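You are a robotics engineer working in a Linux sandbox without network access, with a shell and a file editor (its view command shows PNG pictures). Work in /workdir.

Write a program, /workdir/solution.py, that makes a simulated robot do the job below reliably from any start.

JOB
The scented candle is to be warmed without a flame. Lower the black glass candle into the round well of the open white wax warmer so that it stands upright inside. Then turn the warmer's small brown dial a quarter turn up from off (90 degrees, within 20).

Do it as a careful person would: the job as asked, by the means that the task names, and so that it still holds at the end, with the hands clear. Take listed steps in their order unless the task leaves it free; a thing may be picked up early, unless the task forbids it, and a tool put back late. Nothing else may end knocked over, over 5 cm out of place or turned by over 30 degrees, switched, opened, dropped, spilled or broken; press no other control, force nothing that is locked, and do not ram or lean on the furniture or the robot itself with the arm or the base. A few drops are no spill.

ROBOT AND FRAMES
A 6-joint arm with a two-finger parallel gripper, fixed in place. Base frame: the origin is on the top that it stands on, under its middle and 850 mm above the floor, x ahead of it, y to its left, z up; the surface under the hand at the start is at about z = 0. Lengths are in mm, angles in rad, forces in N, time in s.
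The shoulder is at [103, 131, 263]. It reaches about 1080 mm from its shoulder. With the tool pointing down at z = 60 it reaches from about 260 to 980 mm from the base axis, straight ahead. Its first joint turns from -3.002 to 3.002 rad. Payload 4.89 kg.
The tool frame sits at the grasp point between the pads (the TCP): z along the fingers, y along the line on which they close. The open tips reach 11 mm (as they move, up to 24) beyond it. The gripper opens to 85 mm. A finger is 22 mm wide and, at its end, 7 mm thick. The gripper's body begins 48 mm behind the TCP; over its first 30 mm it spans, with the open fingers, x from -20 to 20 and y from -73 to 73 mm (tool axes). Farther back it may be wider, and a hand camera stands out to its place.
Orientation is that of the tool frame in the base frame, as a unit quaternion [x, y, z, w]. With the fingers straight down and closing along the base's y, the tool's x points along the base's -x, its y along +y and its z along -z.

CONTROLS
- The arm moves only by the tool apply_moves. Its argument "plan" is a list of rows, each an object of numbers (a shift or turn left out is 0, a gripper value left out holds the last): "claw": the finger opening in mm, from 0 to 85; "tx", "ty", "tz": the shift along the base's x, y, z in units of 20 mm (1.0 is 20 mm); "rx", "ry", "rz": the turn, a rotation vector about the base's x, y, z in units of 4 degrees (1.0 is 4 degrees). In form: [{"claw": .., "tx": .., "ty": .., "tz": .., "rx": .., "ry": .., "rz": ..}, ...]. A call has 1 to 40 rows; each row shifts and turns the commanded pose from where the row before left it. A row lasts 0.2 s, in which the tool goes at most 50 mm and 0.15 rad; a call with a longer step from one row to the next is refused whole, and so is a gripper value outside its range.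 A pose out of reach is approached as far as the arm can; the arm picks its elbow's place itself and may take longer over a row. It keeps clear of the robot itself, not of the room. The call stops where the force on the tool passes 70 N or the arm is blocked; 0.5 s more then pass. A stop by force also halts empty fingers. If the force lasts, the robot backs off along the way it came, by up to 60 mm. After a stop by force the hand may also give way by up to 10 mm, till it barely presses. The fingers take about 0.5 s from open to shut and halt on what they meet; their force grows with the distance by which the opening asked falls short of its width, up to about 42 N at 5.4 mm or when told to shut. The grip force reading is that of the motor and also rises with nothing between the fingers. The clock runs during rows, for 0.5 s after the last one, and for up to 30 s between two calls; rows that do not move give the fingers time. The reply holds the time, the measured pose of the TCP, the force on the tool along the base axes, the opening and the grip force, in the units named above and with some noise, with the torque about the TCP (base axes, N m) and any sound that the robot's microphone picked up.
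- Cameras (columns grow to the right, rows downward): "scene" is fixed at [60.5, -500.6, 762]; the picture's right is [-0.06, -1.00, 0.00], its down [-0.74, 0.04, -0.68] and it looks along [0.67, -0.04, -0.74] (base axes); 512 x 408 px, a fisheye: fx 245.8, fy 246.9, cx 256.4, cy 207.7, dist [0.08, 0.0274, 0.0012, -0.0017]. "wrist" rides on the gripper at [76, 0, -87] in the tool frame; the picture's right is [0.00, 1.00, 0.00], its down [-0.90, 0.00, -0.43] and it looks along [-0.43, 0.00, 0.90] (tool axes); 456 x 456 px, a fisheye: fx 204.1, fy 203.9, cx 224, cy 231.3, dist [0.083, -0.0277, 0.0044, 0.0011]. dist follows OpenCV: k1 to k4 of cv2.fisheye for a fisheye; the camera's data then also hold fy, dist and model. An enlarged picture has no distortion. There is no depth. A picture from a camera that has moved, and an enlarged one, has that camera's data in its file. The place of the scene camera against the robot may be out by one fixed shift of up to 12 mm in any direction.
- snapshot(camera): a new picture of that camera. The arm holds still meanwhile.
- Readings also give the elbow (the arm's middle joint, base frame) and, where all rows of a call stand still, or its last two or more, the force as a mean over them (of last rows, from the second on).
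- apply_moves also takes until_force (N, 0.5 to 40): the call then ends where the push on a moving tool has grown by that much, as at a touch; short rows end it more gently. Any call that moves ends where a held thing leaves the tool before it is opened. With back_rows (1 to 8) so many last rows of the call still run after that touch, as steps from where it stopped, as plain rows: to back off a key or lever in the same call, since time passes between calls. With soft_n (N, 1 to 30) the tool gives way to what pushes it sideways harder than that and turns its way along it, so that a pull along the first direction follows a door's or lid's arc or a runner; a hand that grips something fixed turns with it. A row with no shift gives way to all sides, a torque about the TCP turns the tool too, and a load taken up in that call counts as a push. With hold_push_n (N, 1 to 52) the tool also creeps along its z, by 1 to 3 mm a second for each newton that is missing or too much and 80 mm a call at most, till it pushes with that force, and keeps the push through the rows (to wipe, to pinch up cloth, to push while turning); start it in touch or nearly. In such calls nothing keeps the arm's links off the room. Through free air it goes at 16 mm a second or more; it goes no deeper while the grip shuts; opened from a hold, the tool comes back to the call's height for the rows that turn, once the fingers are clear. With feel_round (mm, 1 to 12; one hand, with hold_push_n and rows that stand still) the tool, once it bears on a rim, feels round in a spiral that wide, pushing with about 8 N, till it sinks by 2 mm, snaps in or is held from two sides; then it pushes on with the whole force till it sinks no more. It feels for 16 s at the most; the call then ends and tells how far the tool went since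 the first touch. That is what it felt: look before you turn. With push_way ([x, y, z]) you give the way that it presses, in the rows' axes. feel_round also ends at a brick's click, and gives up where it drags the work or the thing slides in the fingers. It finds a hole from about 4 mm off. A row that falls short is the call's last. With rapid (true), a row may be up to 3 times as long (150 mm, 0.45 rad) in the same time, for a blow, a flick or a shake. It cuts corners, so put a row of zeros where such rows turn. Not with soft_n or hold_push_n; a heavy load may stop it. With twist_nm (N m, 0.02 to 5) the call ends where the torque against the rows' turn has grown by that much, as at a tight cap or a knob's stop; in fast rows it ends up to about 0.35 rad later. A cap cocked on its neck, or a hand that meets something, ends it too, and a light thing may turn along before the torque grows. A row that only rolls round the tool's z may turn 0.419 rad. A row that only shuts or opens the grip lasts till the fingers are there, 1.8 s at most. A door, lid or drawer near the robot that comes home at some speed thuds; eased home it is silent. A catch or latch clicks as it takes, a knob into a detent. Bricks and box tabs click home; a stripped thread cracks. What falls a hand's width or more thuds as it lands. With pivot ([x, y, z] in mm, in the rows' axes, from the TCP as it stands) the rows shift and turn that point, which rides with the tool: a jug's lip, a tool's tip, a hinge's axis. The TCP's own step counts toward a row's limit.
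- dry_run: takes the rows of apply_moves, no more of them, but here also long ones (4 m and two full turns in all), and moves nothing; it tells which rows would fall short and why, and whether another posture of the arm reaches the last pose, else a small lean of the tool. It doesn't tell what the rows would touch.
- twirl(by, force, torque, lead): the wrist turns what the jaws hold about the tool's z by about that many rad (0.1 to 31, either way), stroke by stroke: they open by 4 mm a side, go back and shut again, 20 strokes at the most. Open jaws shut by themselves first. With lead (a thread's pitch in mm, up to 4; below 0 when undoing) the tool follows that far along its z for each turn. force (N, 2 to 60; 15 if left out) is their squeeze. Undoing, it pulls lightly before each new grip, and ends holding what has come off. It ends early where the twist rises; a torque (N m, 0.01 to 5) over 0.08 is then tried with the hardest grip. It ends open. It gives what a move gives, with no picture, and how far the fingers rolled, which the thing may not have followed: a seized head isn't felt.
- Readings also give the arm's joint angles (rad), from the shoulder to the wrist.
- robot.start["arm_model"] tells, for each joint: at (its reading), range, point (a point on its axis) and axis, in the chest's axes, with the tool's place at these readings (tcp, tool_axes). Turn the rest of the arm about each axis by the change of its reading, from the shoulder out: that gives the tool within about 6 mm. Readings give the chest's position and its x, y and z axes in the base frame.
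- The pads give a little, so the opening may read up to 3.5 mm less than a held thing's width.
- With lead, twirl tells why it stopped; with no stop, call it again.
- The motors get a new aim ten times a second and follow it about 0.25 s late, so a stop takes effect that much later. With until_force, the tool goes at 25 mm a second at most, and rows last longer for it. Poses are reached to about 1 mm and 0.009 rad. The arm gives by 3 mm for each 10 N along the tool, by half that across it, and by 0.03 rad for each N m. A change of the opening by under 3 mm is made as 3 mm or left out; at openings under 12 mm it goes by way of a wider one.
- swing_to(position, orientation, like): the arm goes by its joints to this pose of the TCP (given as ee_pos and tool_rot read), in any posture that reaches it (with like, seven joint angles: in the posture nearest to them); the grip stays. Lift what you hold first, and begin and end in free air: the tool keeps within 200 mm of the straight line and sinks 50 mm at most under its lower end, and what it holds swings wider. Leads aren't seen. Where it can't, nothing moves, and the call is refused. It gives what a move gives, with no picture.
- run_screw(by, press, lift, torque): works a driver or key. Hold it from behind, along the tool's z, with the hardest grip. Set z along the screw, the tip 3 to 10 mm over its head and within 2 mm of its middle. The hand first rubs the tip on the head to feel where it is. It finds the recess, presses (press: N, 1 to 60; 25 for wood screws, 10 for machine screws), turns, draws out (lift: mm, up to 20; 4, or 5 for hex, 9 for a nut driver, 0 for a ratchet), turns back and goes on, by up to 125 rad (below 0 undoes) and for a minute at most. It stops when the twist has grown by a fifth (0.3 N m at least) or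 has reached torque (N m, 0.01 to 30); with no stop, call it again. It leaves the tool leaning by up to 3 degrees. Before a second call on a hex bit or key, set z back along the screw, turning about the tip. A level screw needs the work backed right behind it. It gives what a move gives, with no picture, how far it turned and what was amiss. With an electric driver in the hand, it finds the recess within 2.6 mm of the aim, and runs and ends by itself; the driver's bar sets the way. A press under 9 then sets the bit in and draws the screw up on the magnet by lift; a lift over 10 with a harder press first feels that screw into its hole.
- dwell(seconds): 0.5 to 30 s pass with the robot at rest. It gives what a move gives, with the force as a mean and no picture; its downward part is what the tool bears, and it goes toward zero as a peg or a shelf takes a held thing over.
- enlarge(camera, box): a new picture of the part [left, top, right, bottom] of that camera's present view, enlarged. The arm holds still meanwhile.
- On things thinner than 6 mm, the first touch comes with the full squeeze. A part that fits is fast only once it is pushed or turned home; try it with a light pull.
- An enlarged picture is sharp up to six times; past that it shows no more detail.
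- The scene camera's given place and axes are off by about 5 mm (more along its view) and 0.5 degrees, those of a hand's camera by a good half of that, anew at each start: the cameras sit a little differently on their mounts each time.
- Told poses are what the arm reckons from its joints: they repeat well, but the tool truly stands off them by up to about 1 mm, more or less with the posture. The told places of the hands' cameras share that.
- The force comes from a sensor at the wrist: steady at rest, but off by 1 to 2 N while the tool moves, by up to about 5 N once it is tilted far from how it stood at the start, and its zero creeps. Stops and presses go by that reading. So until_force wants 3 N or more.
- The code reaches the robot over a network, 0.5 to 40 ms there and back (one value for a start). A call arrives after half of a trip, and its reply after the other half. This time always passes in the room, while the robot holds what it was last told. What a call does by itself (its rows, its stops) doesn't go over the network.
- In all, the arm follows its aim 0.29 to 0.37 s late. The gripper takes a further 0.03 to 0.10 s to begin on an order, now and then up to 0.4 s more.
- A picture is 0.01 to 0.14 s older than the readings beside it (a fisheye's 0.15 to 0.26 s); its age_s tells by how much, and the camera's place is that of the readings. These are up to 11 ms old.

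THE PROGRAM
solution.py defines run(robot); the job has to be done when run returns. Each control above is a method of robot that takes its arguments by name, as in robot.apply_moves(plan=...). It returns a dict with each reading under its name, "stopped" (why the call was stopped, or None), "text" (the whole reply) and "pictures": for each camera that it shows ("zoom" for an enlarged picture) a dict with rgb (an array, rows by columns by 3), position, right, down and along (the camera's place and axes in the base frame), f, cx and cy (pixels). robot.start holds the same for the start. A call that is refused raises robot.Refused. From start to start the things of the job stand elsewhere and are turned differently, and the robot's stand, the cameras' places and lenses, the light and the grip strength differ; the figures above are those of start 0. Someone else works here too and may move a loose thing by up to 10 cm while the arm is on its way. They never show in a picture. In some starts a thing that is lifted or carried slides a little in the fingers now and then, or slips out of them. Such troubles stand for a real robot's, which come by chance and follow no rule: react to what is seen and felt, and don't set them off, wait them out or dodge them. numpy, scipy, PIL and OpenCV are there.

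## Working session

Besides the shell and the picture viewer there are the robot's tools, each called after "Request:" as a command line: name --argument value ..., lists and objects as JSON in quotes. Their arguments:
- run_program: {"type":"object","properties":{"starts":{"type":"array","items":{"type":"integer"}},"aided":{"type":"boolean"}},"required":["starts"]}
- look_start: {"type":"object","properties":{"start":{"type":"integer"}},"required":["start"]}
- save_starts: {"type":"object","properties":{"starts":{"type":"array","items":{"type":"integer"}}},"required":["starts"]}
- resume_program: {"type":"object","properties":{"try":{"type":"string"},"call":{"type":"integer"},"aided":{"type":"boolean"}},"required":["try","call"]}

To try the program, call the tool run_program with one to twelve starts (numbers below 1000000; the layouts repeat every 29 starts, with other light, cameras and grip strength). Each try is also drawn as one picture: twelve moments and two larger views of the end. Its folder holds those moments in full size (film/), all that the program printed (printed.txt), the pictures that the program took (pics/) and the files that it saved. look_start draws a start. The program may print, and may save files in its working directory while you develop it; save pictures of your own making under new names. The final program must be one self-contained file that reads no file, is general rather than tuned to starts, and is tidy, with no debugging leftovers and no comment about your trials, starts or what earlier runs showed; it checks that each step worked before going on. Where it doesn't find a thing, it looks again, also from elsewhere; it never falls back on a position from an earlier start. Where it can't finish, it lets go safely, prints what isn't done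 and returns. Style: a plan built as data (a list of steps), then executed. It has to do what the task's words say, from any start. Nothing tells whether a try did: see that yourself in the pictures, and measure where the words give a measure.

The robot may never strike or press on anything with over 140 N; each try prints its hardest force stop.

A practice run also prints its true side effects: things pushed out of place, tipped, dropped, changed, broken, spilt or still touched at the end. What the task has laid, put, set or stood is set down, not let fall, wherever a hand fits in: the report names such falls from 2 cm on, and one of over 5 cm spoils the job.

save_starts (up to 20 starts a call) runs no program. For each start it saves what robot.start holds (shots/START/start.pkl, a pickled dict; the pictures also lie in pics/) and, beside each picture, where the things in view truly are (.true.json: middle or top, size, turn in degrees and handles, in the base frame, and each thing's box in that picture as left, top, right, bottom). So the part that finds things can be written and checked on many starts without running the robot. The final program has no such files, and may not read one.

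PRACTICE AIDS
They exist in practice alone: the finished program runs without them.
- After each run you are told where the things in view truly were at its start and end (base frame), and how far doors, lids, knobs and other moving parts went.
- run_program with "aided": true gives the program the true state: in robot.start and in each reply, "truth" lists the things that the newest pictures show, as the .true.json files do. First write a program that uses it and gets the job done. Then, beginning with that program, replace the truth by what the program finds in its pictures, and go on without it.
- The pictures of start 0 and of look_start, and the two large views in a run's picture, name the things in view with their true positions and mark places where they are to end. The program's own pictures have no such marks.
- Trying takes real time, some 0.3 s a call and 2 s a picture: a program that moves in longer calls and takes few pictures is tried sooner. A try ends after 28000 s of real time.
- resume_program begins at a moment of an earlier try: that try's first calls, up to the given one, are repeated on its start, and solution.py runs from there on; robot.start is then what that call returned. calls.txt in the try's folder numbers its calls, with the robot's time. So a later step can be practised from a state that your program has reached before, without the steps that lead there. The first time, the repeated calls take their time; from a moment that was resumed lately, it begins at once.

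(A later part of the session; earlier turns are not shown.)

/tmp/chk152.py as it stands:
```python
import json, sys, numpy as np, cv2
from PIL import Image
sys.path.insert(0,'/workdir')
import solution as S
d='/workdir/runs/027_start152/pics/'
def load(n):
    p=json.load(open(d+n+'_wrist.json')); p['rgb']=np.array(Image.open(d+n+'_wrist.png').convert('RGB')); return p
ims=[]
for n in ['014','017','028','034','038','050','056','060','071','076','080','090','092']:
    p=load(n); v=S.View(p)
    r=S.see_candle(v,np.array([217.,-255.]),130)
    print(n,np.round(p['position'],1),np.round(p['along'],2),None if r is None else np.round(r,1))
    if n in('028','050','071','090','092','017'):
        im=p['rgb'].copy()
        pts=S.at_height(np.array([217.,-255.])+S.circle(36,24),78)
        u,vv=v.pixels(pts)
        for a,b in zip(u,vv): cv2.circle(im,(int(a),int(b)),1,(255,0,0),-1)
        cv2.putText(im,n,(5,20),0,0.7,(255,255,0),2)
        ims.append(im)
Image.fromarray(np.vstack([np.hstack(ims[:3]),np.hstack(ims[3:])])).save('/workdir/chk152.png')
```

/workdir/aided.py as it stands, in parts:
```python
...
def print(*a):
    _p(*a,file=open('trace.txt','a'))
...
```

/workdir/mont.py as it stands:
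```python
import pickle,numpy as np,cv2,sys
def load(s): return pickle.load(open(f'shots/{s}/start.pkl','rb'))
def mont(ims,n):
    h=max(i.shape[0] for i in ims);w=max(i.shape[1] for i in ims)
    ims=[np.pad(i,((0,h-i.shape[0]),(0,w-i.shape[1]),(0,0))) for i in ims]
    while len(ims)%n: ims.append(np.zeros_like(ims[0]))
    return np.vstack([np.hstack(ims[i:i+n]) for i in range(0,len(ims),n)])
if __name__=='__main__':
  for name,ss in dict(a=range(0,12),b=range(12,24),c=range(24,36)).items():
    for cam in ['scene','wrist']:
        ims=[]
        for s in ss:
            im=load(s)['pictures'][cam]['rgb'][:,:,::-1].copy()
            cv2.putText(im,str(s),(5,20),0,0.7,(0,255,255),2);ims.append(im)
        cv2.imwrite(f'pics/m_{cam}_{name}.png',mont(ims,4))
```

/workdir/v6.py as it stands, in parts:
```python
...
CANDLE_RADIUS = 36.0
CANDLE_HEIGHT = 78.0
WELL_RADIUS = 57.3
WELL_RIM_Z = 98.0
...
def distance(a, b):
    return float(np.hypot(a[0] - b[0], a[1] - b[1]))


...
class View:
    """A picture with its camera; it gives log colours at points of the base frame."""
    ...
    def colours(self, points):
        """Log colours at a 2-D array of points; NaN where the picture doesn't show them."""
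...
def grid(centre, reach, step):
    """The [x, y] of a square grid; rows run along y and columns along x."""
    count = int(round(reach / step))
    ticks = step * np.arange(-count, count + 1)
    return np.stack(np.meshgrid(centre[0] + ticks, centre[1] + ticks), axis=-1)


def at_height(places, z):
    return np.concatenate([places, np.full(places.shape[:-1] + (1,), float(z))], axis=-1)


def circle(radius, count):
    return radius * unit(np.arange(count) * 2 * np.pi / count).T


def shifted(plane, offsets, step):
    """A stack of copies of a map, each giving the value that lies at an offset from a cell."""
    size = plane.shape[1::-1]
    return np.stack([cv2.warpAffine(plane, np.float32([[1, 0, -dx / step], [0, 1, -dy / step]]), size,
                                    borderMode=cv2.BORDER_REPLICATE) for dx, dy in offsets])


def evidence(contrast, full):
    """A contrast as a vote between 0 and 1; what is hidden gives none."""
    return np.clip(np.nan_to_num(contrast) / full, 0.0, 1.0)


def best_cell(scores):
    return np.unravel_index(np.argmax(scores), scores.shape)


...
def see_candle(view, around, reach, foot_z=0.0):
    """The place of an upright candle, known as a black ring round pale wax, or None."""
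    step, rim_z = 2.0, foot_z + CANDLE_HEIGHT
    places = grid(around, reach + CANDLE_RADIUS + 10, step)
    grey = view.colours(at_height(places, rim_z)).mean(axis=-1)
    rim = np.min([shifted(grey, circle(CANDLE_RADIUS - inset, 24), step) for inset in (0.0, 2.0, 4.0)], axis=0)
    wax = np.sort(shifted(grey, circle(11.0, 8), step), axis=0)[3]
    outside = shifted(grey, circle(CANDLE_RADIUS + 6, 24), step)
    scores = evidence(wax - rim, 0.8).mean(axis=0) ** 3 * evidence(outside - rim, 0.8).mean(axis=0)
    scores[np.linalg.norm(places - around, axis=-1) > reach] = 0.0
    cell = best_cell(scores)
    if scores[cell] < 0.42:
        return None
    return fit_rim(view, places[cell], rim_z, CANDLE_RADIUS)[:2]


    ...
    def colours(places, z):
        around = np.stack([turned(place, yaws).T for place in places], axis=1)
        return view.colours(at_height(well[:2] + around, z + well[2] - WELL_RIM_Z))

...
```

View /workdir/chk152.png

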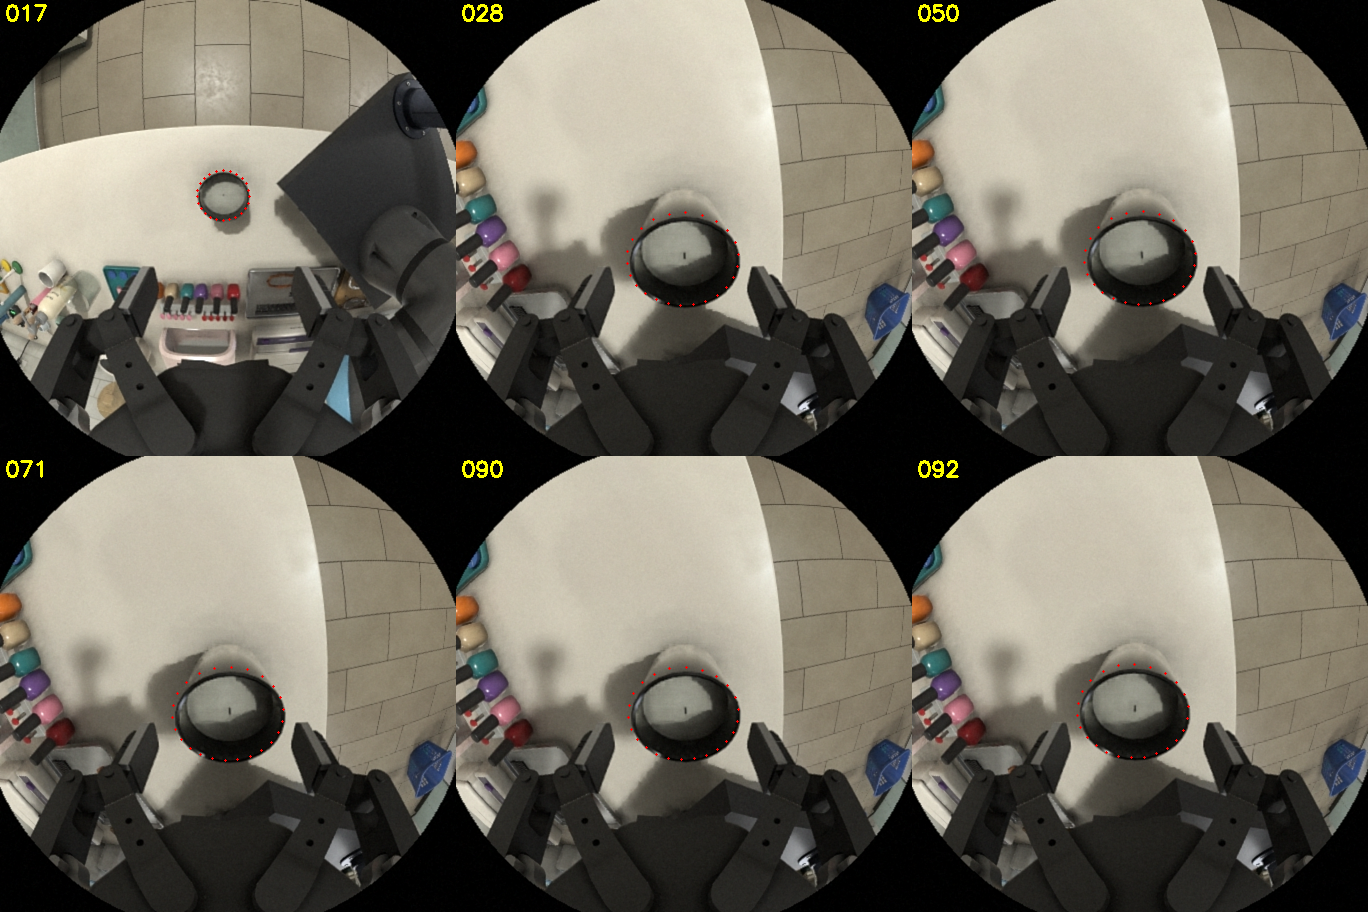

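```bash
cd /workdir && ls && ls runs | wc -l && nproc && cat > /tmp/margin.py <<'E'
import json, sys, glob, os, numpy as np, cv2, pickle
from PIL import Image
from multiprocessing import Pool
sys.path.insert(0,'/workdir')
import v6 as S
cv2.setNumThreads(1)
def load(f):
    p=json.load(open(f)); p['rgb']=np.array(Image.open(f[:-5]+'.png').convert('RGB')); return p
def score(view, around, reach, foot_z=0.0):
    step, rim_z = 2.0, foot_z + 78
    places = S.grid(around, reach + 46, step)
    grey = view.colours(S.at_height(places, rim_z)).mean(axis=-1)
    rim = np.min([S.shifted(grey, S.circle(36 - inset, 24), step) for inset in (0.0, 2.0, 4.0)], axis=0)
    w = np.sort(S.shifted(grey, S.circle(11.0, 8), step), axis=0)
    outside = S.shifted(grey, S.circle(42, 24), step)
    out=[]
    o=S.evidence(outside - rim, 0.8).mean(axis=0)
    for k in (3,5):
        a=S.evidence(w[k] - rim, 0.8).mean(axis=0) ** 3
        sc=a*o
        sc[np.linalg.norm(places - around, axis=-1) > reach] = 0.0
        c=S.best_cell(sc); out.append((float(sc[c]),float(a[c]),float(o[c]),places[c]))
    return out
def one(f):
    p=load(f)
    if not(170<p['position'][2]<235): return None
    if p['position'][0]>640: return None
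    v=S.View(p)
    pos=np.array(p['position']); al=np.array(p['along'])
    tcp=pos[:2]+76*al[:2]/np.linalg.norm(al[:2])
    return f,pos,score(v,tcp,130),tcp
fs=[f for f in sorted(glob.glob('/workdir/runs/*/pics/*_wrist.json')) if 'true' not in f]
print(len(fs))
with Pool(os.cpu_count()) as P: R=[r for r in P.map(one,fs,chunksize=8) if r]
pickle.dump(R,open('/tmp/margin.pkl','wb'))
R.sort(key=lambda r:r[2][0][0])
print(len(R))
for f,pos,s,t in R[:60]:
    print(f[14:],round(pos[2]),[('%.2f'%x[0],'%.2f'%x[1],'%.2f'%x[2],round(S.distance(x[3],t))) for x in s])
E
python3 /tmp/margin.py
```

```text
aided.py
chk152.png
data.py
ev.py
ev2.py
ev3.py
ev4.py
ev5.py
ev6.py
ev7.py
geo.py
harness.txt
inject.txt
lib0.py
margins.py
margins5.py
mdir.py
mont.py
part_vision.py
pics
pm.py
pm2.py
probe142.txt
resume_cand.txt
runs
shots
solution.py
start0
summ.py
tr.py
tracewrap.txt
tracewrap2.txt
v1.py
v2.py
v3.py
v4.py
v5.py
v6.py
107
2
2149
351
027_start154/pics/021_wrist.json 186 [('0.10', '0.28', '0.34', 92), ('0.15', '0.24', '0.62', 70)]
006_start10/pics/056_wrist.json 181 [('0.13', '0.33', '0.40', 110), ('0.25', '0.79', '0.31', 123)]
027_start156/pics/021_wrist.json 186 [('0.18', '0.42', '0.43', 81), ('0.31', '0.34', '0.90', 57)]
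007_start100/pics/020_wrist.json 187 [('0.19', '0.33', '0.57', 59), ('0.47', '0.69', '0.68', 57)]
006_start10/pics/052_wrist.json 202 [('0.19', '0.50', '0.39', 43), ('0.29', '0.67', '0.43', 41)]
027_start159/pics/069_wrist.json 221 [('0.20', '0.50', '0.39', 68), ('0.29', '0.54', '0.53', 47)]
027_start160/pics/021_wrist.json 186 [('0.21', '0.35', '0.60', 43), ('0.36', '0.64', '0.57', 51)]
006_start7/pics/018_wrist.json 187 [('0.22', '0.36', '0.60', 41), ('0.29', '0.51', '0.57', 41)]
026_start155/pics/057_wrist.json 221 [('0.22', '0.52', '0.42', 48), ('0.30', '0.59', '0.51', 46)]
027_start159/pics/084_wrist.json 221 [('0.22', '0.48', '0.46', 46), ('0.28', '0.58', '0.48', 49)]
009_start14/pics/052_wrist.json 206 [('0.22', '0.56', '0.40', 39), ('0.29', '0.62', '0.47', 38)]
007_start101/pics/020_wrist.json 185 [('0.23', '0.51', '0.44', 59), ('0.31', '0.88', '0.35', 105)]
027_start161/pics/052_wrist.json 222 [('0.23', '0.50', '0.45', 50), ('0.27', '0.53', '0.51', 45)]
026_start155/pics/072_wrist.json 222 [('0.23', '0.64', '0.36', 78), ('0.31', '0.61', '0.51', 46)]
006_start10/pics/019_wrist.json 186 [('0.24', '0.38', '0.63', 39), ('0.39', '0.52', '0.75', 55)]
013_start132/pics/051_wrist.json 223 [('0.24', '0.54', '0.44', 52), ('0.31', '0.58', '0.53', 50)]
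013_start126/pics/049_wrist.json 186 [('0.24', '0.46', '0.52', 87), ('0.65', '0.96', '0.68', 92)]
009_start14/pics/066_wrist.json 206 [('0.25', '0.55', '0.45', 34), ('0.32', '0.70', '0.46', 36)]
013_start130/pics/051_wrist.json 221 [('0.25', '0.46', '0.55', 48), ('0.34', '0.62', '0.54', 49)]
005_start26/pics/058_wrist.json 182 [('0.27', '0.40', '0.68', 115), ('0.33', '0.48', '0.68', 115)]
013_start130/pics/066_wrist.json 222 [('0.28', '0.60', '0.47', 74), ('0.32', '0.65', '0.48', 51)]
007_start101/pics/063_wrist.json 207 [('0.29', '0.57', '0.51', 40), ('0.35', '0.70', '0.50', 34)]
008_start103/pics/056_wrist.json 207 [('0.29', '0.60', '0.48', 44), ('0.36', '0.78', '0.46', 43)]
026_start143/pics/024_wrist.json 186 [('0.30', '0.38', '0.78', 72), ('0.57', '0.69', '0.82', 72)]
008_start111/pics/054_wrist.json 207 [('0.30', '0.65', '0.46', 43), ('0.38', '0.82', '0.46', 43)]
005_start21/pics/058_wrist.json 182 [('0.31', '0.42', '0.72', 125), ('0.32', '0.44', '0.72', 125)]
014_start137/pics/066_wrist.json 221 [('0.31', '0.83', '0.37', 57), ('0.33', '0.77', '0.43', 45)]
011_start115/pics/067_wrist.json 222 [('0.31', '0.61', '0.52', 54), ('0.38', '0.69', '0.55', 51)]
006_start28/pics/062_wrist.json 202 [('0.32', '0.73', '0.43', 47), ('0.38', '0.88', '0.43', 47)]
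015_start142/pics/020_wrist.json 186 [('0.32', '0.65', '0.49', 89), ('0.50', '0.97', '0.52', 72)]
026_start144/pics/119_wrist.json 222 [('0.32', '0.61', '0.53', 50), ('0.37', '0.65', '0.57', 51)]
027_start161/pics/056_wrist.json 221 [('0.32', '0.72', '0.45', 48), ('0.34', '0.75', '0.45', 48)]
013_start132/pics/066_wrist.json 221 [('0.32', '0.44', '0.74', 128), ('0.36', '0.48', '0.74', 128)]
007_start101/pics/077_wrist.json 207 [('0.33', '0.60', '0.54', 34), ('0.40', '0.74', '0.54', 34)]
026_start144/pics/133_wrist.json 221 [('0.33', '0.62', '0.53', 50), ('0.37', '0.73', '0.50', 53)]
008_start111/pics/050_wrist.json 207 [('0.33', '0.50', '0.66', 126), ('0.36', '0.72', '0.50', 41)]
013_start132/pics/055_wrist.json 222 [('0.33', '0.73', '0.45', 51), ('0.38', '0.78', '0.49', 48)]
023_start136/pics/180_wrist.json 171 [('0.33', '0.38', '0.86', 23), ('0.80', '0.93', '0.86', 23)]
011_start115/pics/052_wrist.json 223 [('0.33', '0.60', '0.55', 51), ('0.36', '0.68', '0.53', 51)]
008_start103/pics/052_wrist.json 207 [('0.34', '0.56', '0.60', 126), ('0.39', '0.72', '0.54', 44)]
027_start161/pics/067_wrist.json 221 [('0.34', '0.46', '0.74', 128), ('0.37', '0.51', '0.74', 128)]
009_start19/pics/051_wrist.json 207 [('0.34', '0.87', '0.39', 35), ('0.39', '0.61', '0.64', 88)]
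005_start21/pics/052_wrist.json 202 [('0.34', '0.64', '0.54', 38), ('0.38', '0.61', '0.63', 129)]
014_start137/pics/081_wrist.json 222 [('0.34', '0.77', '0.45', 44), ('0.36', '0.81', '0.45', 44)]
014_start136/pics/022_wrist.json 187 [('0.35', '0.81', '0.43', 106), ('0.42', '0.53', '0.80', 70)]
026_start155/pics/061_wrist.json 221 [('0.35', '0.74', '0.47', 45), ('0.38', '0.79', '0.47', 45)]
006_start10/pics/062_wrist.json 202 [('0.35', '0.54', '0.66', 128), ('0.39', '0.60', '0.66', 128)]
008_start111/pics/064_wrist.json 206 [('0.35', '0.54', '0.65', 126), ('0.38', '0.58', '0.65', 126)]
023_start136/pics/140_wrist.json 172 [('0.35', '0.38', '0.91', 25), ('0.73', '0.91', '0.80', 23)]
023_start136/pics/160_wrist.json 172 [('0.35', '0.40', '0.89', 23), ('0.72', '0.81', '0.89', 23)]
006_start22/pics/046_wrist.json 201 [('0.36', '0.84', '0.43', 34), ('0.38', '0.54', '0.70', 114)]
006_start22/pics/051_wrist.json 181 [('0.36', '0.51', '0.71', 112), ('0.41', '0.58', '0.71', 112)]
023_start136/pics/101_wrist.json 172 [('0.37', '0.42', '0.87', 24), ('0.77', '0.90', '0.85', 23)]
013_start126/pics/097_wrist.json 221 [('0.37', '0.80', '0.47', 48), ('0.39', '0.84', '0.47', 48)]
014_start140/pics/100_wrist.json 221 [('0.38', '0.57', '0.66', 126), ('0.43', '0.64', '0.66', 126)]
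014_start140/pics/103_wrist.json 221 [('0.38', '0.84', '0.45', 43), ('0.39', '0.87', '0.45', 46)]
006_start27/pics/051_wrist.json 182 [('0.38', '0.54', '0.70', 112), ('0.40', '0.58', '0.69', 107)]
008_start103/pics/066_wrist.json 206 [('0.38', '0.61', '0.63', 126), ('0.42', '0.66', '0.63', 126)]
014_start140/pics/114_wrist.json 222 [('0.39', '0.59', '0.65', 126), ('0.41', '0.62', '0.65', 126)]
027_start152/pics/071_wrist.json 186 [('0.39', '0.49', '0.80', 4), ('0.92', '0.98', '0.94', 4)]
```

```bash
cd /workdir && cat margins5.py; cat data.py | head -50; ls shots | wc -l; ls pics | head; ls runs/001* | head -20
```

```text
import sys,glob,json,re,numpy as np
from PIL import Image
src=open('v5.py').read()
src=src.replace("    if scores[cell] < 0.42:","    LOG.append(('cand',foot_z,reach,float(scores[cell])))\n    if scores[cell] < 0.42:")
src=src.replace("        if scores[cell] > 0.45 and","        LOG.append(('warm',reach,float(scores[cell]),float(certainty)))\n        if scores[cell] > 0.45 and")
src=src.replace("    return best\n","    LOG.append(('dial',float(best_score)))\n    return best\n")
G={'LOG':[],'__name__':'builtins'}; exec(src,G)
def load(fn):
    c=json.load(open(fn[:-4]+'.json')); c={k:(np.array(v) if isinstance(v,list) else v) for k,v in c.items()}; c['rgb']=np.array(Image.open(fn).convert('RGB')); return c
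for d in sorted(sum((glob.glob(p) for p in sys.argv[1:]),[])):
    out=[];W=None
    fs=sorted(glob.glob(d+'/pics/*_wrist.png')+glob.glob(d+'/pics/*_zoom.png'))[1:]
    for fn in fs:
        c=load(fn); v=G['View'](c); G['LOG'].clear()
        if 'zoom' in fn:
            G['see_dial'](v,W); out.append('D%.2f'%G['LOG'][-1][1]); continue
        z=c['position'][2]-87; a=c['along'][:2]/np.linalg.norm(c['along'][:2]); tcp=c['position'][:2]+76*a
        if 80<z<110: G['see_candle'](v,tcp,130); out.append('c%.2f'%G['LOG'][-1][3])
        elif 190<z<210:
            w=G['see_warmer'](v,tcp,130); out.append('w%.2f/%.2f'%G['LOG'][-1][2:] if G['LOG'] else 'w-'); 
            if w is not None and not any(o[0]=='i' for o in out): W=w
            G['see_candle'](v,tcp,27.3,60); out.append('i%.2f'%G['LOG'][-1][3])
        elif z>250:
            w=G['see_warmer'](v,tcp,350)
            if w is not None: out.append('W%.2f/%.2f'%G['LOG'][-1][2:])
            p=G['see_candle'](v,tcp,350)
            if p is not None and np.linalg.norm(p-tcp)<12: out.append('C%.2f'%G['LOG'][-1][3])
    print(d[9:],' '.join(out).replace('0.','.'))
import pickle,glob,numpy as np,cv2
from mont import mont
def runs(pat='runs/00[56]_start*'):
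    out={}
    for d in sorted(glob.glob(pat)):
        try: L=pickle.load(open(d+'/log.pkl','rb'))
        except Exception: continue
        if len(L)>3: out[d.split('/')[1]]=L
    return out
def show(items,fn,n,scale=1):
    ims=[]
    for lab,im in items:
        im=np.ascontiguousarray(im[:,:,::-1]).astype(np.uint8)
        if scale!=1: im=cv2.resize(im,None,fx=scale,fy=scale,interpolation=cv2.INTER_AREA)
        cv2.putText(im,lab,(3,13),0,0.45,(0,255,255),1); ims.append(im)
    cv2.imwrite(fn,mont(ims,n))
40
glare.png
inhand.png
m.png
m_scene_a.png
m_scene_b.png
m_scene_c.png
m_wrist_a.png
m_wrist_b.png
m_wrist_c.png
s116.pngls: cannot access 'runs/001*': No such file or directory
```

```bash
cd /workdir && python3 - <<'E'
import pickle, numpy as np, sys
sys.path.insert(0,'.')
import v6 as S
R=pickle.load(open('/tmp/margin.pkl','rb'))
T=[r for r in R if S.distance(r[2][1][3],r[3])<12 and r[1][2]<195]
T.sort(key=lambda r:r[2][0][0])
print(len(T))
for f,pos,s,t in T[:40]:
    print(f[14:],round(pos[2]),[('%.2f'%x[0],'%.2f'%x[1],'%.2f'%x[2],round(S.distance(x[3],t))) for x in s])
E
```

```text
214
027_start152/pics/071_wrist.json 186 [('0.39', '0.49', '0.80', 4), ('0.92', '0.98', '0.94', 4)]
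027_start152/pics/050_wrist.json 186 [('0.40', '0.51', '0.79', 4), ('0.89', '0.96', '0.93', 6)]
027_start152/pics/028_wrist.json 186 [('0.41', '0.45', '0.92', 2), ('0.90', '0.96', '0.94', 3)]
027_start152/pics/090_wrist.json 187 [('0.42', '0.53', '0.78', 4), ('0.90', '0.96', '0.94', 6)]
014_start139/pics/023_wrist.json 186 [('0.70', '0.72', '0.97', 9), ('0.76', '0.78', '0.97', 9)]
006_start3/pics/018_wrist.json 187 [('0.71', '0.71', '1.00', 2), ('0.97', '0.97', '1.00', 0)]
011_start116/pics/024_wrist.json 186 [('0.76', '0.76', '1.00', 3), ('0.98', '0.98', '1.00', 2)]
006_start22/pics/019_wrist.json 187 [('0.78', '0.81', '0.96', 6), ('0.82', '0.86', '0.96', 6)]
014_start137/pics/034_wrist.json 186 [('0.80', '0.89', '0.91', 2), ('0.91', '1.00', '0.91', 2)]
006_start19/pics/019_wrist.json 187 [('0.81', '0.88', '0.93', 4), ('0.84', '0.91', '0.93', 4)]
027_start160/pics/038_wrist.json 187 [('0.81', '0.96', '0.85', 7), ('0.83', '0.97', '0.85', 7)]
011_start116/pics/022_wrist.json 187 [('0.82', '0.82', '1.00', 4), ('0.98', '0.98', '1.00', 4)]
027_start160/pics/036_wrist.json 186 [('0.82', '1.00', '0.83', 9), ('0.83', '0.98', '0.85', 7)]
005_start15/pics/018_wrist.json 187 [('0.83', '0.93', '0.89', 10), ('0.85', '0.95', '0.89', 10)]
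008_start106/pics/020_wrist.json 187 [('0.84', '1.00', '0.84', 2), ('0.84', '0.98', '0.86', 4)]
007_start101/pics/036_wrist.json 187 [('0.84', '1.00', '0.84', 3), ('0.84', '1.00', '0.84', 3)]
026_start155/pics/028_wrist.json 186 [('0.85', '0.85', '1.00', 3), ('0.98', '0.98', '1.00', 3)]
009_start19/pics/020_wrist.json 185 [('0.85', '1.00', '0.85', 4), ('0.85', '1.00', '0.85', 4)]
008_start106/pics/018_wrist.json 187 [('0.86', '1.00', '0.86', 6), ('0.86', '1.00', '0.86', 6)]
014_start137/pics/032_wrist.json 187 [('0.86', '0.95', '0.90', 2), ('0.90', '1.00', '0.90', 2)]
027_start152/pics/092_wrist.json 187 [('0.86', '0.92', '0.93', 4), ('0.90', '0.97', '0.93', 4)]
009_start19/pics/018_wrist.json 186 [('0.87', '1.00', '0.87', 4), ('0.87', '1.00', '0.87', 4)]
026_start148/pics/023_wrist.json 185 [('0.87', '0.93', '0.94', 7), ('0.89', '0.95', '0.94', 7)]
013_start133/pics/034_wrist.json 186 [('0.87', '1.00', '0.87', 3), ('0.87', '1.00', '0.87', 3)]
007_start101/pics/034_wrist.json 188 [('0.87', '1.00', '0.87', 3), ('0.87', '1.00', '0.87', 3)]
013_start133/pics/032_wrist.json 186 [('0.87', '1.00', '0.87', 3), ('0.87', '1.00', '0.87', 3)]
008_start104/pics/020_wrist.json 187 [('0.87', '0.99', '0.88', 3), ('0.88', '1.00', '0.88', 3)]
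012_start118/pics/063_wrist.json 186 [('0.87', '1.00', '0.87', 3), ('0.87', '0.99', '0.88', 2)]
026_start149/pics/023_wrist.json 187 [('0.87', '1.00', '0.87', 2), ('0.89', '1.00', '0.89', 4)]
011_start120/pics/019_wrist.json 187 [('0.87', '0.99', '0.88', 3), ('0.90', '0.99', '0.90', 4)]
008_start104/pics/018_wrist.json 187 [('0.88', '1.00', '0.88', 4), ('0.88', '1.00', '0.88', 4)]
005_start1/pics/018_wrist.json 188 [('0.88', '0.96', '0.92', 4), ('0.89', '0.97', '0.92', 4)]
026_start146/pics/023_wrist.json 186 [('0.88', '0.98', '0.90', 4), ('0.89', '0.99', '0.90', 4)]
014_start135/pics/017_wrist.json 187 [('0.88', '1.00', '0.88', 4), ('0.88', '1.00', '0.88', 4)]
026_start146/pics/021_wrist.json 186 [('0.88', '1.00', '0.89', 4), ('0.89', '1.00', '0.89', 4)]
006_start10/pics/024_wrist.json 186 [('0.88', '0.88', '1.00', 2), ('1.00', '1.00', '1.00', 2)]
013_start124/pics/034_wrist.json 187 [('0.88', '1.00', '0.88', 2), ('0.90', '1.00', '0.90', 4)]
027_start157/pics/070_wrist.json 187 [('0.89', '1.00', '0.89', 4), ('0.89', '1.00', '0.89', 4)]
026_start149/pics/021_wrist.json 186 [('0.89', '1.00', '0.89', 0), ('0.89', '1.00', '0.89', 0)]
011_start117/pics/024_wrist.json 186 [('0.89', '1.00', '0.89', 2), ('0.89', '1.00', '0.89', 2)]
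```

```bash
cd /workdir && cat > /tmp/var.py <<'E'
import json, sys, glob, os, numpy as np, cv2, pickle
from PIL import Image
from multiprocessing import Pool
sys.path.insert(0,'/workdir')
import v6 as S
cv2.setNumThreads(1)
def load(f):
    p=json.load(open(f)); p['rgb']=np.array(Image.open(f[:-5]+'.png').convert('RGB')); return p
def peaks(sc,places,n=3):
    out=[]
    for _ in range(n):
        c=S.best_cell(sc); out.append((float(sc[c]),places[c].copy()))
        sc=np.where(np.linalg.norm(places-places[c],axis=-1)<20,0,sc)
    return out
def score(view, around, reach, foot_z=0.0):
    step, rim_z = 2.0, foot_z + 78
    places = S.grid(around, reach + 46, step)
    grey = view.colours(S.at_height(places, rim_z)).mean(axis=-1)
    rim = np.min([S.shifted(grey, S.circle(36 - inset, 24), step) for inset in (0.0, 2.0, 4.0)], axis=0)
    w = np.sort(S.shifted(grey, S.circle(11.0, 8), step), axis=0)
    g2 = view.colours(S.at_height(places, rim_z-12)).mean(axis=-1)
    w2 = np.sort(S.shifted(g2, S.circle(11.0, 8), step), axis=0)
    outside = S.shifted(grey, S.circle(42, 24), step)
    o=S.evidence(outside - rim, 0.8).mean(axis=0)*(np.linalg.norm(places - around, axis=-1) <= reach)
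    out={}
    for name,wx in dict(old=w[3],k4=w[4],k5=w[5],d3=w2[3],d4=w2[4],d5=w2[5]).items():
        out[name]=peaks(S.evidence(wx - rim, 0.8).mean(axis=0) ** 3*o,places)
    return out
def one(f):
    p=load(f); v=S.View(p)
    pos=np.array(p['position']); al=np.array(p['along'])
    tcp=pos[:2]+76*al[:2]/np.linalg.norm(al[:2])
    if pos[2]>335: return f,'high',pos,tcp,score(v,tcp,350)
    if pos[2]>270 and pos[0]>560: return f,'well',pos,tcp,score(v,tcp,27.3,60)
    if 178<pos[2]<260 and tcp[0]<640: return f,'low',pos,tcp,score(v,tcp,130)
fs=[f for f in sorted(glob.glob('/workdir/runs/0[0-2]*/pics/*_wrist.json')) if 'true' not in f and not f.endswith('000_wrist.json')]
with Pool(2) as P: R=[r for r in P.map(one,fs,chunksize=8) if r]
pickle.dump(R,open('/tmp/var.pkl','wb')); print(len(R))
E
time python3 /tmp/var.py
```

```text
1527
real	2m59.442s
user	5m11.615s
sys	0m35.877s
```

```bash
cd /workdir && cat > /tmp/var2.py <<'E'
import pickle, numpy as np, collections
R=pickle.load(open('/tmp/var.pkl','rb'))
d=lambda a,b: np.hypot(*(a[:2]-b[:2]))
known=collections.defaultdict(list)
for f,k,pos,tcp,o in R:
    if k!='well' and o['old'][0][0]>0.72: known[f.split('/')[3]].append(o['old'][0][1])
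for kind in ('high','low','well'):
  for name in ('old','k4','k5','d3','d4','d5'):
    P=[];N=[]
    for f,k,pos,tcp,o in R:
        if k!=kind: continue
        run=f.split('/')[3]
        if kind=='well':
            ref=max(v[0][0] for v in o.values())
            (P if o['k5'][0][0]>0.55 and o['old'][0][0]>0.4 else N).append((o[name][0][0],f[14:-11]))
            continue
        K=known[run]
        best=max(((v[0][0],tuple(v[0][1])) for v in o.values()))
        for s,p in o[name]:
            near=min([d(p,q) for q in K]+[999])
            if near>45: N.append((s,f[14:-11],p)); break
        if best[0]>0.6 and min([d(np.array(best[1]),q) for q in K]+[999])<15:
            s=max([s for s,p in o[name] if d(p,np.array(best[1]))<12]+[0]); P.append((s,f[14:-11]))
    P.sort(key=lambda x:x[0]);N.sort(key=lambda x:-x[0])
    print(kind,name,len(P),len(N),'pos',['%.2f'%x[0] for x in P[:10]],'neg',['%.2f'%x[0] for x in N[:10]])
    if name in('old','d4'): print('     ',[x[1] for x in P[:6]],[x[1:] for x in N[:5]])
E
python3 /tmp/var2.py
```

```text
high old 425 987 pos ['0.47', '0.53', '0.54', '0.55', '0.57', '0.57', '0.59', '0.59', '0.59', '0.60'] neg ['0.44', '0.41', '0.41', '0.39', '0.39', '0.39', '0.35', '0.34', '0.32', '0.31']
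      ['014_start141/pics/002', '011_start118/pics/007', '011_start118/pics/010', '012_start118/pics/010', '025_start134/pics/002', '008_start109/pics/007'] [('010_start2/pics/036', array([783.26657332, -44.82195525])), ('010_start2/pics/127', array([783.8643523 , -41.09673074])), ('010_start2/pics/169', array([784.77604145, -43.74206793])), ('012_start108/pics/192', array([ 756.05866017, -148.79871854])), ('012_start108/pics/117', array([ 801.83398125, -128.0629094 ]))]
high k4 425 989 pos ['0.49', '0.60', '0.60', '0.60', '0.61', '0.62', '0.63', '0.64', '0.66', '0.66'] neg ['0.46', '0.45', '0.42', '0.41', '0.41', '0.39', '0.39', '0.39', '0.38', '0.38']
high k5 425 990 pos ['0.56', '0.60', '0.60', '0.60', '0.62', '0.63', '0.63', '0.64', '0.66', '0.68'] neg ['0.59', '0.55', '0.52', '0.52', '0.50', '0.49', '0.49', '0.48', '0.48', '0.48']
high d3 425 990 pos ['0.56', '0.59', '0.61', '0.61', '0.62', '0.63', '0.64', '0.64', '0.67', '0.68'] neg ['0.39', '0.39', '0.37', '0.34', '0.34', '0.34', '0.33', '0.33', '0.33', '0.32']
high d4 425 990 pos ['0.57', '0.59', '0.61', '0.61', '0.62', '0.63', '0.64', '0.64', '0.67', '0.69'] neg ['0.42', '0.40', '0.39', '0.39', '0.39', '0.38', '0.38', '0.36', '0.36', '0.36']
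      ['014_start141/pics/002', '025_start134/pics/002', '025_start123/pics/054', '006_start8/pics/008', '014_start137/pics/024', '025_start134/pics/055'] [('012_start108/pics/122', array([ 486.01967108, -170.74375841])), ('012_start108/pics/192', array([ 756.05866017, -148.79871854])), ('027_start157/pics/082', array([684.41759085, 160.94059017])), ('012_start108/pics/154', array([ 767.9979465 , -145.08190913])), ('010_start2/pics/169', array([784.77604145, -43.74206793]))]
high d5 425 990 pos ['0.60', '0.60', '0.61', '0.62', '0.62', '0.63', '0.64', '0.64', '0.67', '0.69'] neg ['0.50', '0.45', '0.45', '0.43', '0.42', '0.42', '0.42', '0.41', '0.41', '0.41']
low old 277 277 pos ['0.00', '0.07', '0.14', '0.24', '0.30', '0.39', '0.40', '0.41', '0.41', '0.42'] neg ['0.40', '0.37', '0.37', '0.36', '0.36', '0.36', '0.36', '0.35', '0.35', '0.35']
      ['007_start101/pics/020', '027_start156/pics/021', '014_start136/pics/022', '013_start126/pics/049', '026_start143/pics/024', '027_start152/pics/071'] [('008_start106/pics/051', array([ 557.13097762, -208.71686808])), ('013_start130/pics/022', array([ 360.68352461, -290.22588659])), ('013_start130/pics/020', array([ 363.15527245, -289.66941161])), ('015_start142/pics/034', array([ 395.79632542, -149.14665695])), ('027_start152/pics/028', array([ 160.20115873, -247.45255579]))]
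low k4 277 278 pos ['0.00', '0.00', '0.22', '0.28', '0.56', '0.59', '0.65', '0.72', '0.75', '0.75'] neg ['0.42', '0.41', '0.39', '0.39', '0.38', '0.38', '0.37', '0.37', '0.36', '0.36']
low k5 277 279 pos ['0.00', '0.31', '0.42', '0.57', '0.60', '0.65', '0.69', '0.75', '0.76', '0.78'] neg ['0.45', '0.44', '0.44', '0.43', '0.43', '0.43', '0.43', '0.43', '0.42', '0.42']
low d3 277 279 pos ['0.24', '0.32', '0.32', '0.48', '0.50', '0.54', '0.62', '0.71', '0.76', '0.78'] neg ['0.41', '0.39', '0.38', '0.37', '0.37', '0.36', '0.36', '0.36', '0.35', '0.35']
low d4 277 280 pos ['0.45', '0.54', '0.58', '0.62', '0.67', '0.71', '0.74', '0.76', '0.78', '0.78'] neg ['0.43', '0.42', '0.42', '0.41', '0.40', '0.40', '0.40', '0.40', '0.39', '0.39']
      ['007_start101/pics/020', '027_start156/pics/021', '026_start143/pics/024', '014_start137/pics/018', '013_start126/pics/049', '027_start151/pics/044'] [('008_start106/pics/061', array([ 575.11408256, -185.33728007])), ('008_start106/pics/047', array([ 575.19159539, -186.728281  ])), ('008_start113/pics/023', array([ 361.8468543 , -205.76216306])), ('008_start113/pics/025', array([ 348.54936002, -198.24411861])), ('005_start1/pics/018', array([ 438.33485608, -196.1553336 ]))]
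low d5 277 281 pos ['0.62', '0.64', '0.68', '0.68', '0.71', '0.76', '0.77', '0.78', '0.78', '0.81'] neg ['0.46', '0.45', '0.44', '0.44', '0.43', '0.43', '0.42', '0.42', '0.42', '0.42']
well old 99 150 pos ['0.58', '0.59', '0.59', '0.60', '0.60', '0.61', '0.61', '0.61', '0.61', '0.61'] neg ['0.29', '0.29', '0.27', '0.26', '0.26', '0.21', '0.21', '0.21', '0.20', '0.19']
      ['012_start108/pics/135', '012_start108/pics/160', '012_start108/pics/197', '012_start118/pics/189', '014_start139/pics/047', '010_start8/pics/043'] [('008_start107/pics/037',), ('006_start8/pics/010',), ('006_start23/pics/039',), ('009_start7/pics/101',), ('026_start148/pics/040',)]
well k4 99 150 pos ['0.58', '0.59', '0.61', '0.61', '0.61', '0.61', '0.61', '0.61', '0.62', '0.62'] neg ['0.39', '0.33', '0.32', '0.30', '0.30', '0.29', '0.27', '0.27', '0.26', '0.25']
well k5 99 150 pos ['0.58', '0.59', '0.61', '0.61', '0.61', '0.61', '0.62', '0.62', '0.62', '0.62'] neg ['0.44', '0.38', '0.38', '0.36', '0.36', '0.35', '0.35', '0.34', '0.33', '0.33']
well d3 99 150 pos ['0.58', '0.59', '0.60', '0.60', '0.60', '0.61', '0.61', '0.61', '0.61', '0.61'] neg ['0.27', '0.26', '0.24', '0.23', '0.22', '0.20', '0.19', '0.18', '0.18', '0.18']
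well d4 99 150 pos ['0.58', '0.59', '0.60', '0.61', '0.61', '0.61', '0.61', '0.61', '0.61', '0.61'] neg ['0.32', '0.30', '0.28', '0.28', '0.27', '0.27', '0.25', '0.25', '0.24', '0.24']
      ['012_start108/pics/135', '012_start108/pics/160', '012_start118/pics/189', '014_start139/pics/047', '010_start8/pics/043', '012_start108/pics/197'] [('008_start107/pics/037',), ('026_start146/pics/038',), ('027_start159/pics/055',), ('010_start7/pics/039',), ('006_start8/pics/010',)]
well d5 99 150 pos ['0.58', '0.60', '0.60', '0.61', '0.61', '0.61', '0.61', '0.61', '0.61', '0.62'] neg ['0.39', '0.36', '0.35', '0.35', '0.31', '0.31', '0.30', '0.30', '0.29', '0.29']
```

```bash
cd /workdir && cp v6.py v7.py && python3 - <<'E'
s=open('v7.py').read()
a="""    wax = np.sort(shifted(grey, circle(11.0, 8), step), axis=0)[3]
"""
b="""    below_rim = view.colours(at_height(places, rim_z - WAX_DEPTH)).mean(axis=-1)
    wax = np.sort(shifted(below_rim, circle(11.0, 8), step), axis=0)[4]  # half of it may lie in shadow
"""
assert a in s; s=s.replace(a,b)
a="    if scores[cell] < 0.42:\n"; assert a in s; s=s.replace(a,"    if scores[cell] < 0.45:\n")
a="CANDLE_HEIGHT = 78.0\n"; s=s.replace(a,a+"WAX_DEPTH = 12.0\n")
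open('v7.py','w').write(s)
E
diff v6.py v7.py; cp v7.py solution.py; python3 /tmp/chk152.py
python3 - <<'E'
import pickle, numpy as np
R=pickle.load(open('/tmp/var.pkl','rb'))
d=lambda a,b: np.hypot(*(a[:2]-b[:2]))
L=sorted((o['d4'][0][0],o['old'][0][0],f[14:-11],round(pos[2])) for f,k,pos,tcp,o in R if k=='low' and d(o['d5'][0][1],tcp)<14 and o['d5'][0][0]>.5)
print(len(L)); [print(x) for x in L[:8]]
print([ (round(o['d4'][0][0],2),f[-14:]) for f,k,pos,tcp,o in R if '027_start152' in f])
E
```

```text
20a21
> WAX_DEPTH = 12.0
197c198,199
<     wax = np.sort(shifted(grey, circle(11.0, 8), step), axis=0)[3]
---
>     below_rim = view.colours(at_height(places, rim_z - WAX_DEPTH)).mean(axis=-1)
>     wax = np.sort(shifted(below_rim, circle(11.0, 8), step), axis=0)[4]  # half of it may lie in shadow
202c204
<     if scores[cell] < 0.42:
---
>     if scores[cell] < 0.45:
014 [ 380.9 -324.1  351.8] [ 0.3  0.3 -0.9] [ 215.8 -253.3]
017 [ 161.8 -306.7  352.3] [ 0.3   0.3  -0.91] [ 219.2 -252.9]
028 [ 258.8 -317.7  185.7] [-0.23  0.36 -0.9 ] [ 214.9 -252.8]
034 [ 258.5 -317.6  352.5] [-0.23  0.36 -0.9 ] [ 214.3 -252.6]
038 [ 159.4 -308.3  351.4] [ 0.3   0.31 -0.9 ] [ 219.2 -252.6]
050 [ 259.  -317.4  186.1] [-0.23  0.37 -0.9 ] [ 214.6 -252.9]
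056 [ 259.6 -317.   351.5] [-0.23  0.36 -0.9 ] [ 214.3 -252.9]
060 [ 159.5 -306.9  351.9] [ 0.3  0.3 -0.9] [ 219.  -252.6]
071 [ 259.7 -316.6  186. ] [-0.23  0.36 -0.9 ] [ 214.4 -252.6]
076 [ 259.7 -316.5  351.8] [-0.23  0.36 -0.9 ] [ 214.3 -252.7]
080 [ 159.1 -306.2  351.7] [ 0.31  0.3  -0.9 ] [ 219.3 -252.6]
090 [ 258.7 -317.9  187.2] [-0.23  0.37 -0.9 ] [ 214.6 -253.1]
092 [ 254.  -318.7  187.1] [-0.23  0.37 -0.9 ] [ 214.7 -252.8]
230
(0.7133665680885315, 0.647287130355835, '027_start151/pics/044', 203)
(0.7580311298370361, 0.6954461932182312, '014_start139/pics/023', 186)
(0.8278710246086121, 0.7803316712379456, '006_start22/pics/019', 187)
(0.8327694535255432, 0.8243916630744934, '027_start160/pics/036', 186)
(0.8329662680625916, 0.8120092749595642, '027_start160/pics/038', 187)
(0.8382198810577393, 0.8350064754486084, '008_start106/pics/020', 187)
(0.8383284211158752, 0.8383284211158752, '007_start101/pics/036', 187)
(0.8515065908432007, 0.8115200400352478, '006_start19/pics/019', 187)
[(0.22, '002_wrist.json'), (0.21, '005_wrist.json'), (0.24, '007_wrist.json'), (0.24, '009_wrist.json'), (0.2, '012_wrist.json'), (0.86, '014_wrist.json'), (0.89, '017_wrist.json'), (0.91, '028_wrist.json'), (0.82, '034_wrist.json'), (0.9, '038_wrist.json'), (0.89, '050_wrist.json'), (0.8, '056_wrist.json'), (0.93, '060_wrist.json'), (0.93, '071_wrist.json'), (0.8, '076_wrist.json'), (0.9, '080_wrist.json'), (0.9, '090_wrist.json'), (0.9, '092_wrist.json'), (0.19, '099_wrist.json'), (0.25, '103_wrist.json'), (0.16, '106_wrist.json'), (0.77, '113_wrist.json')]
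```

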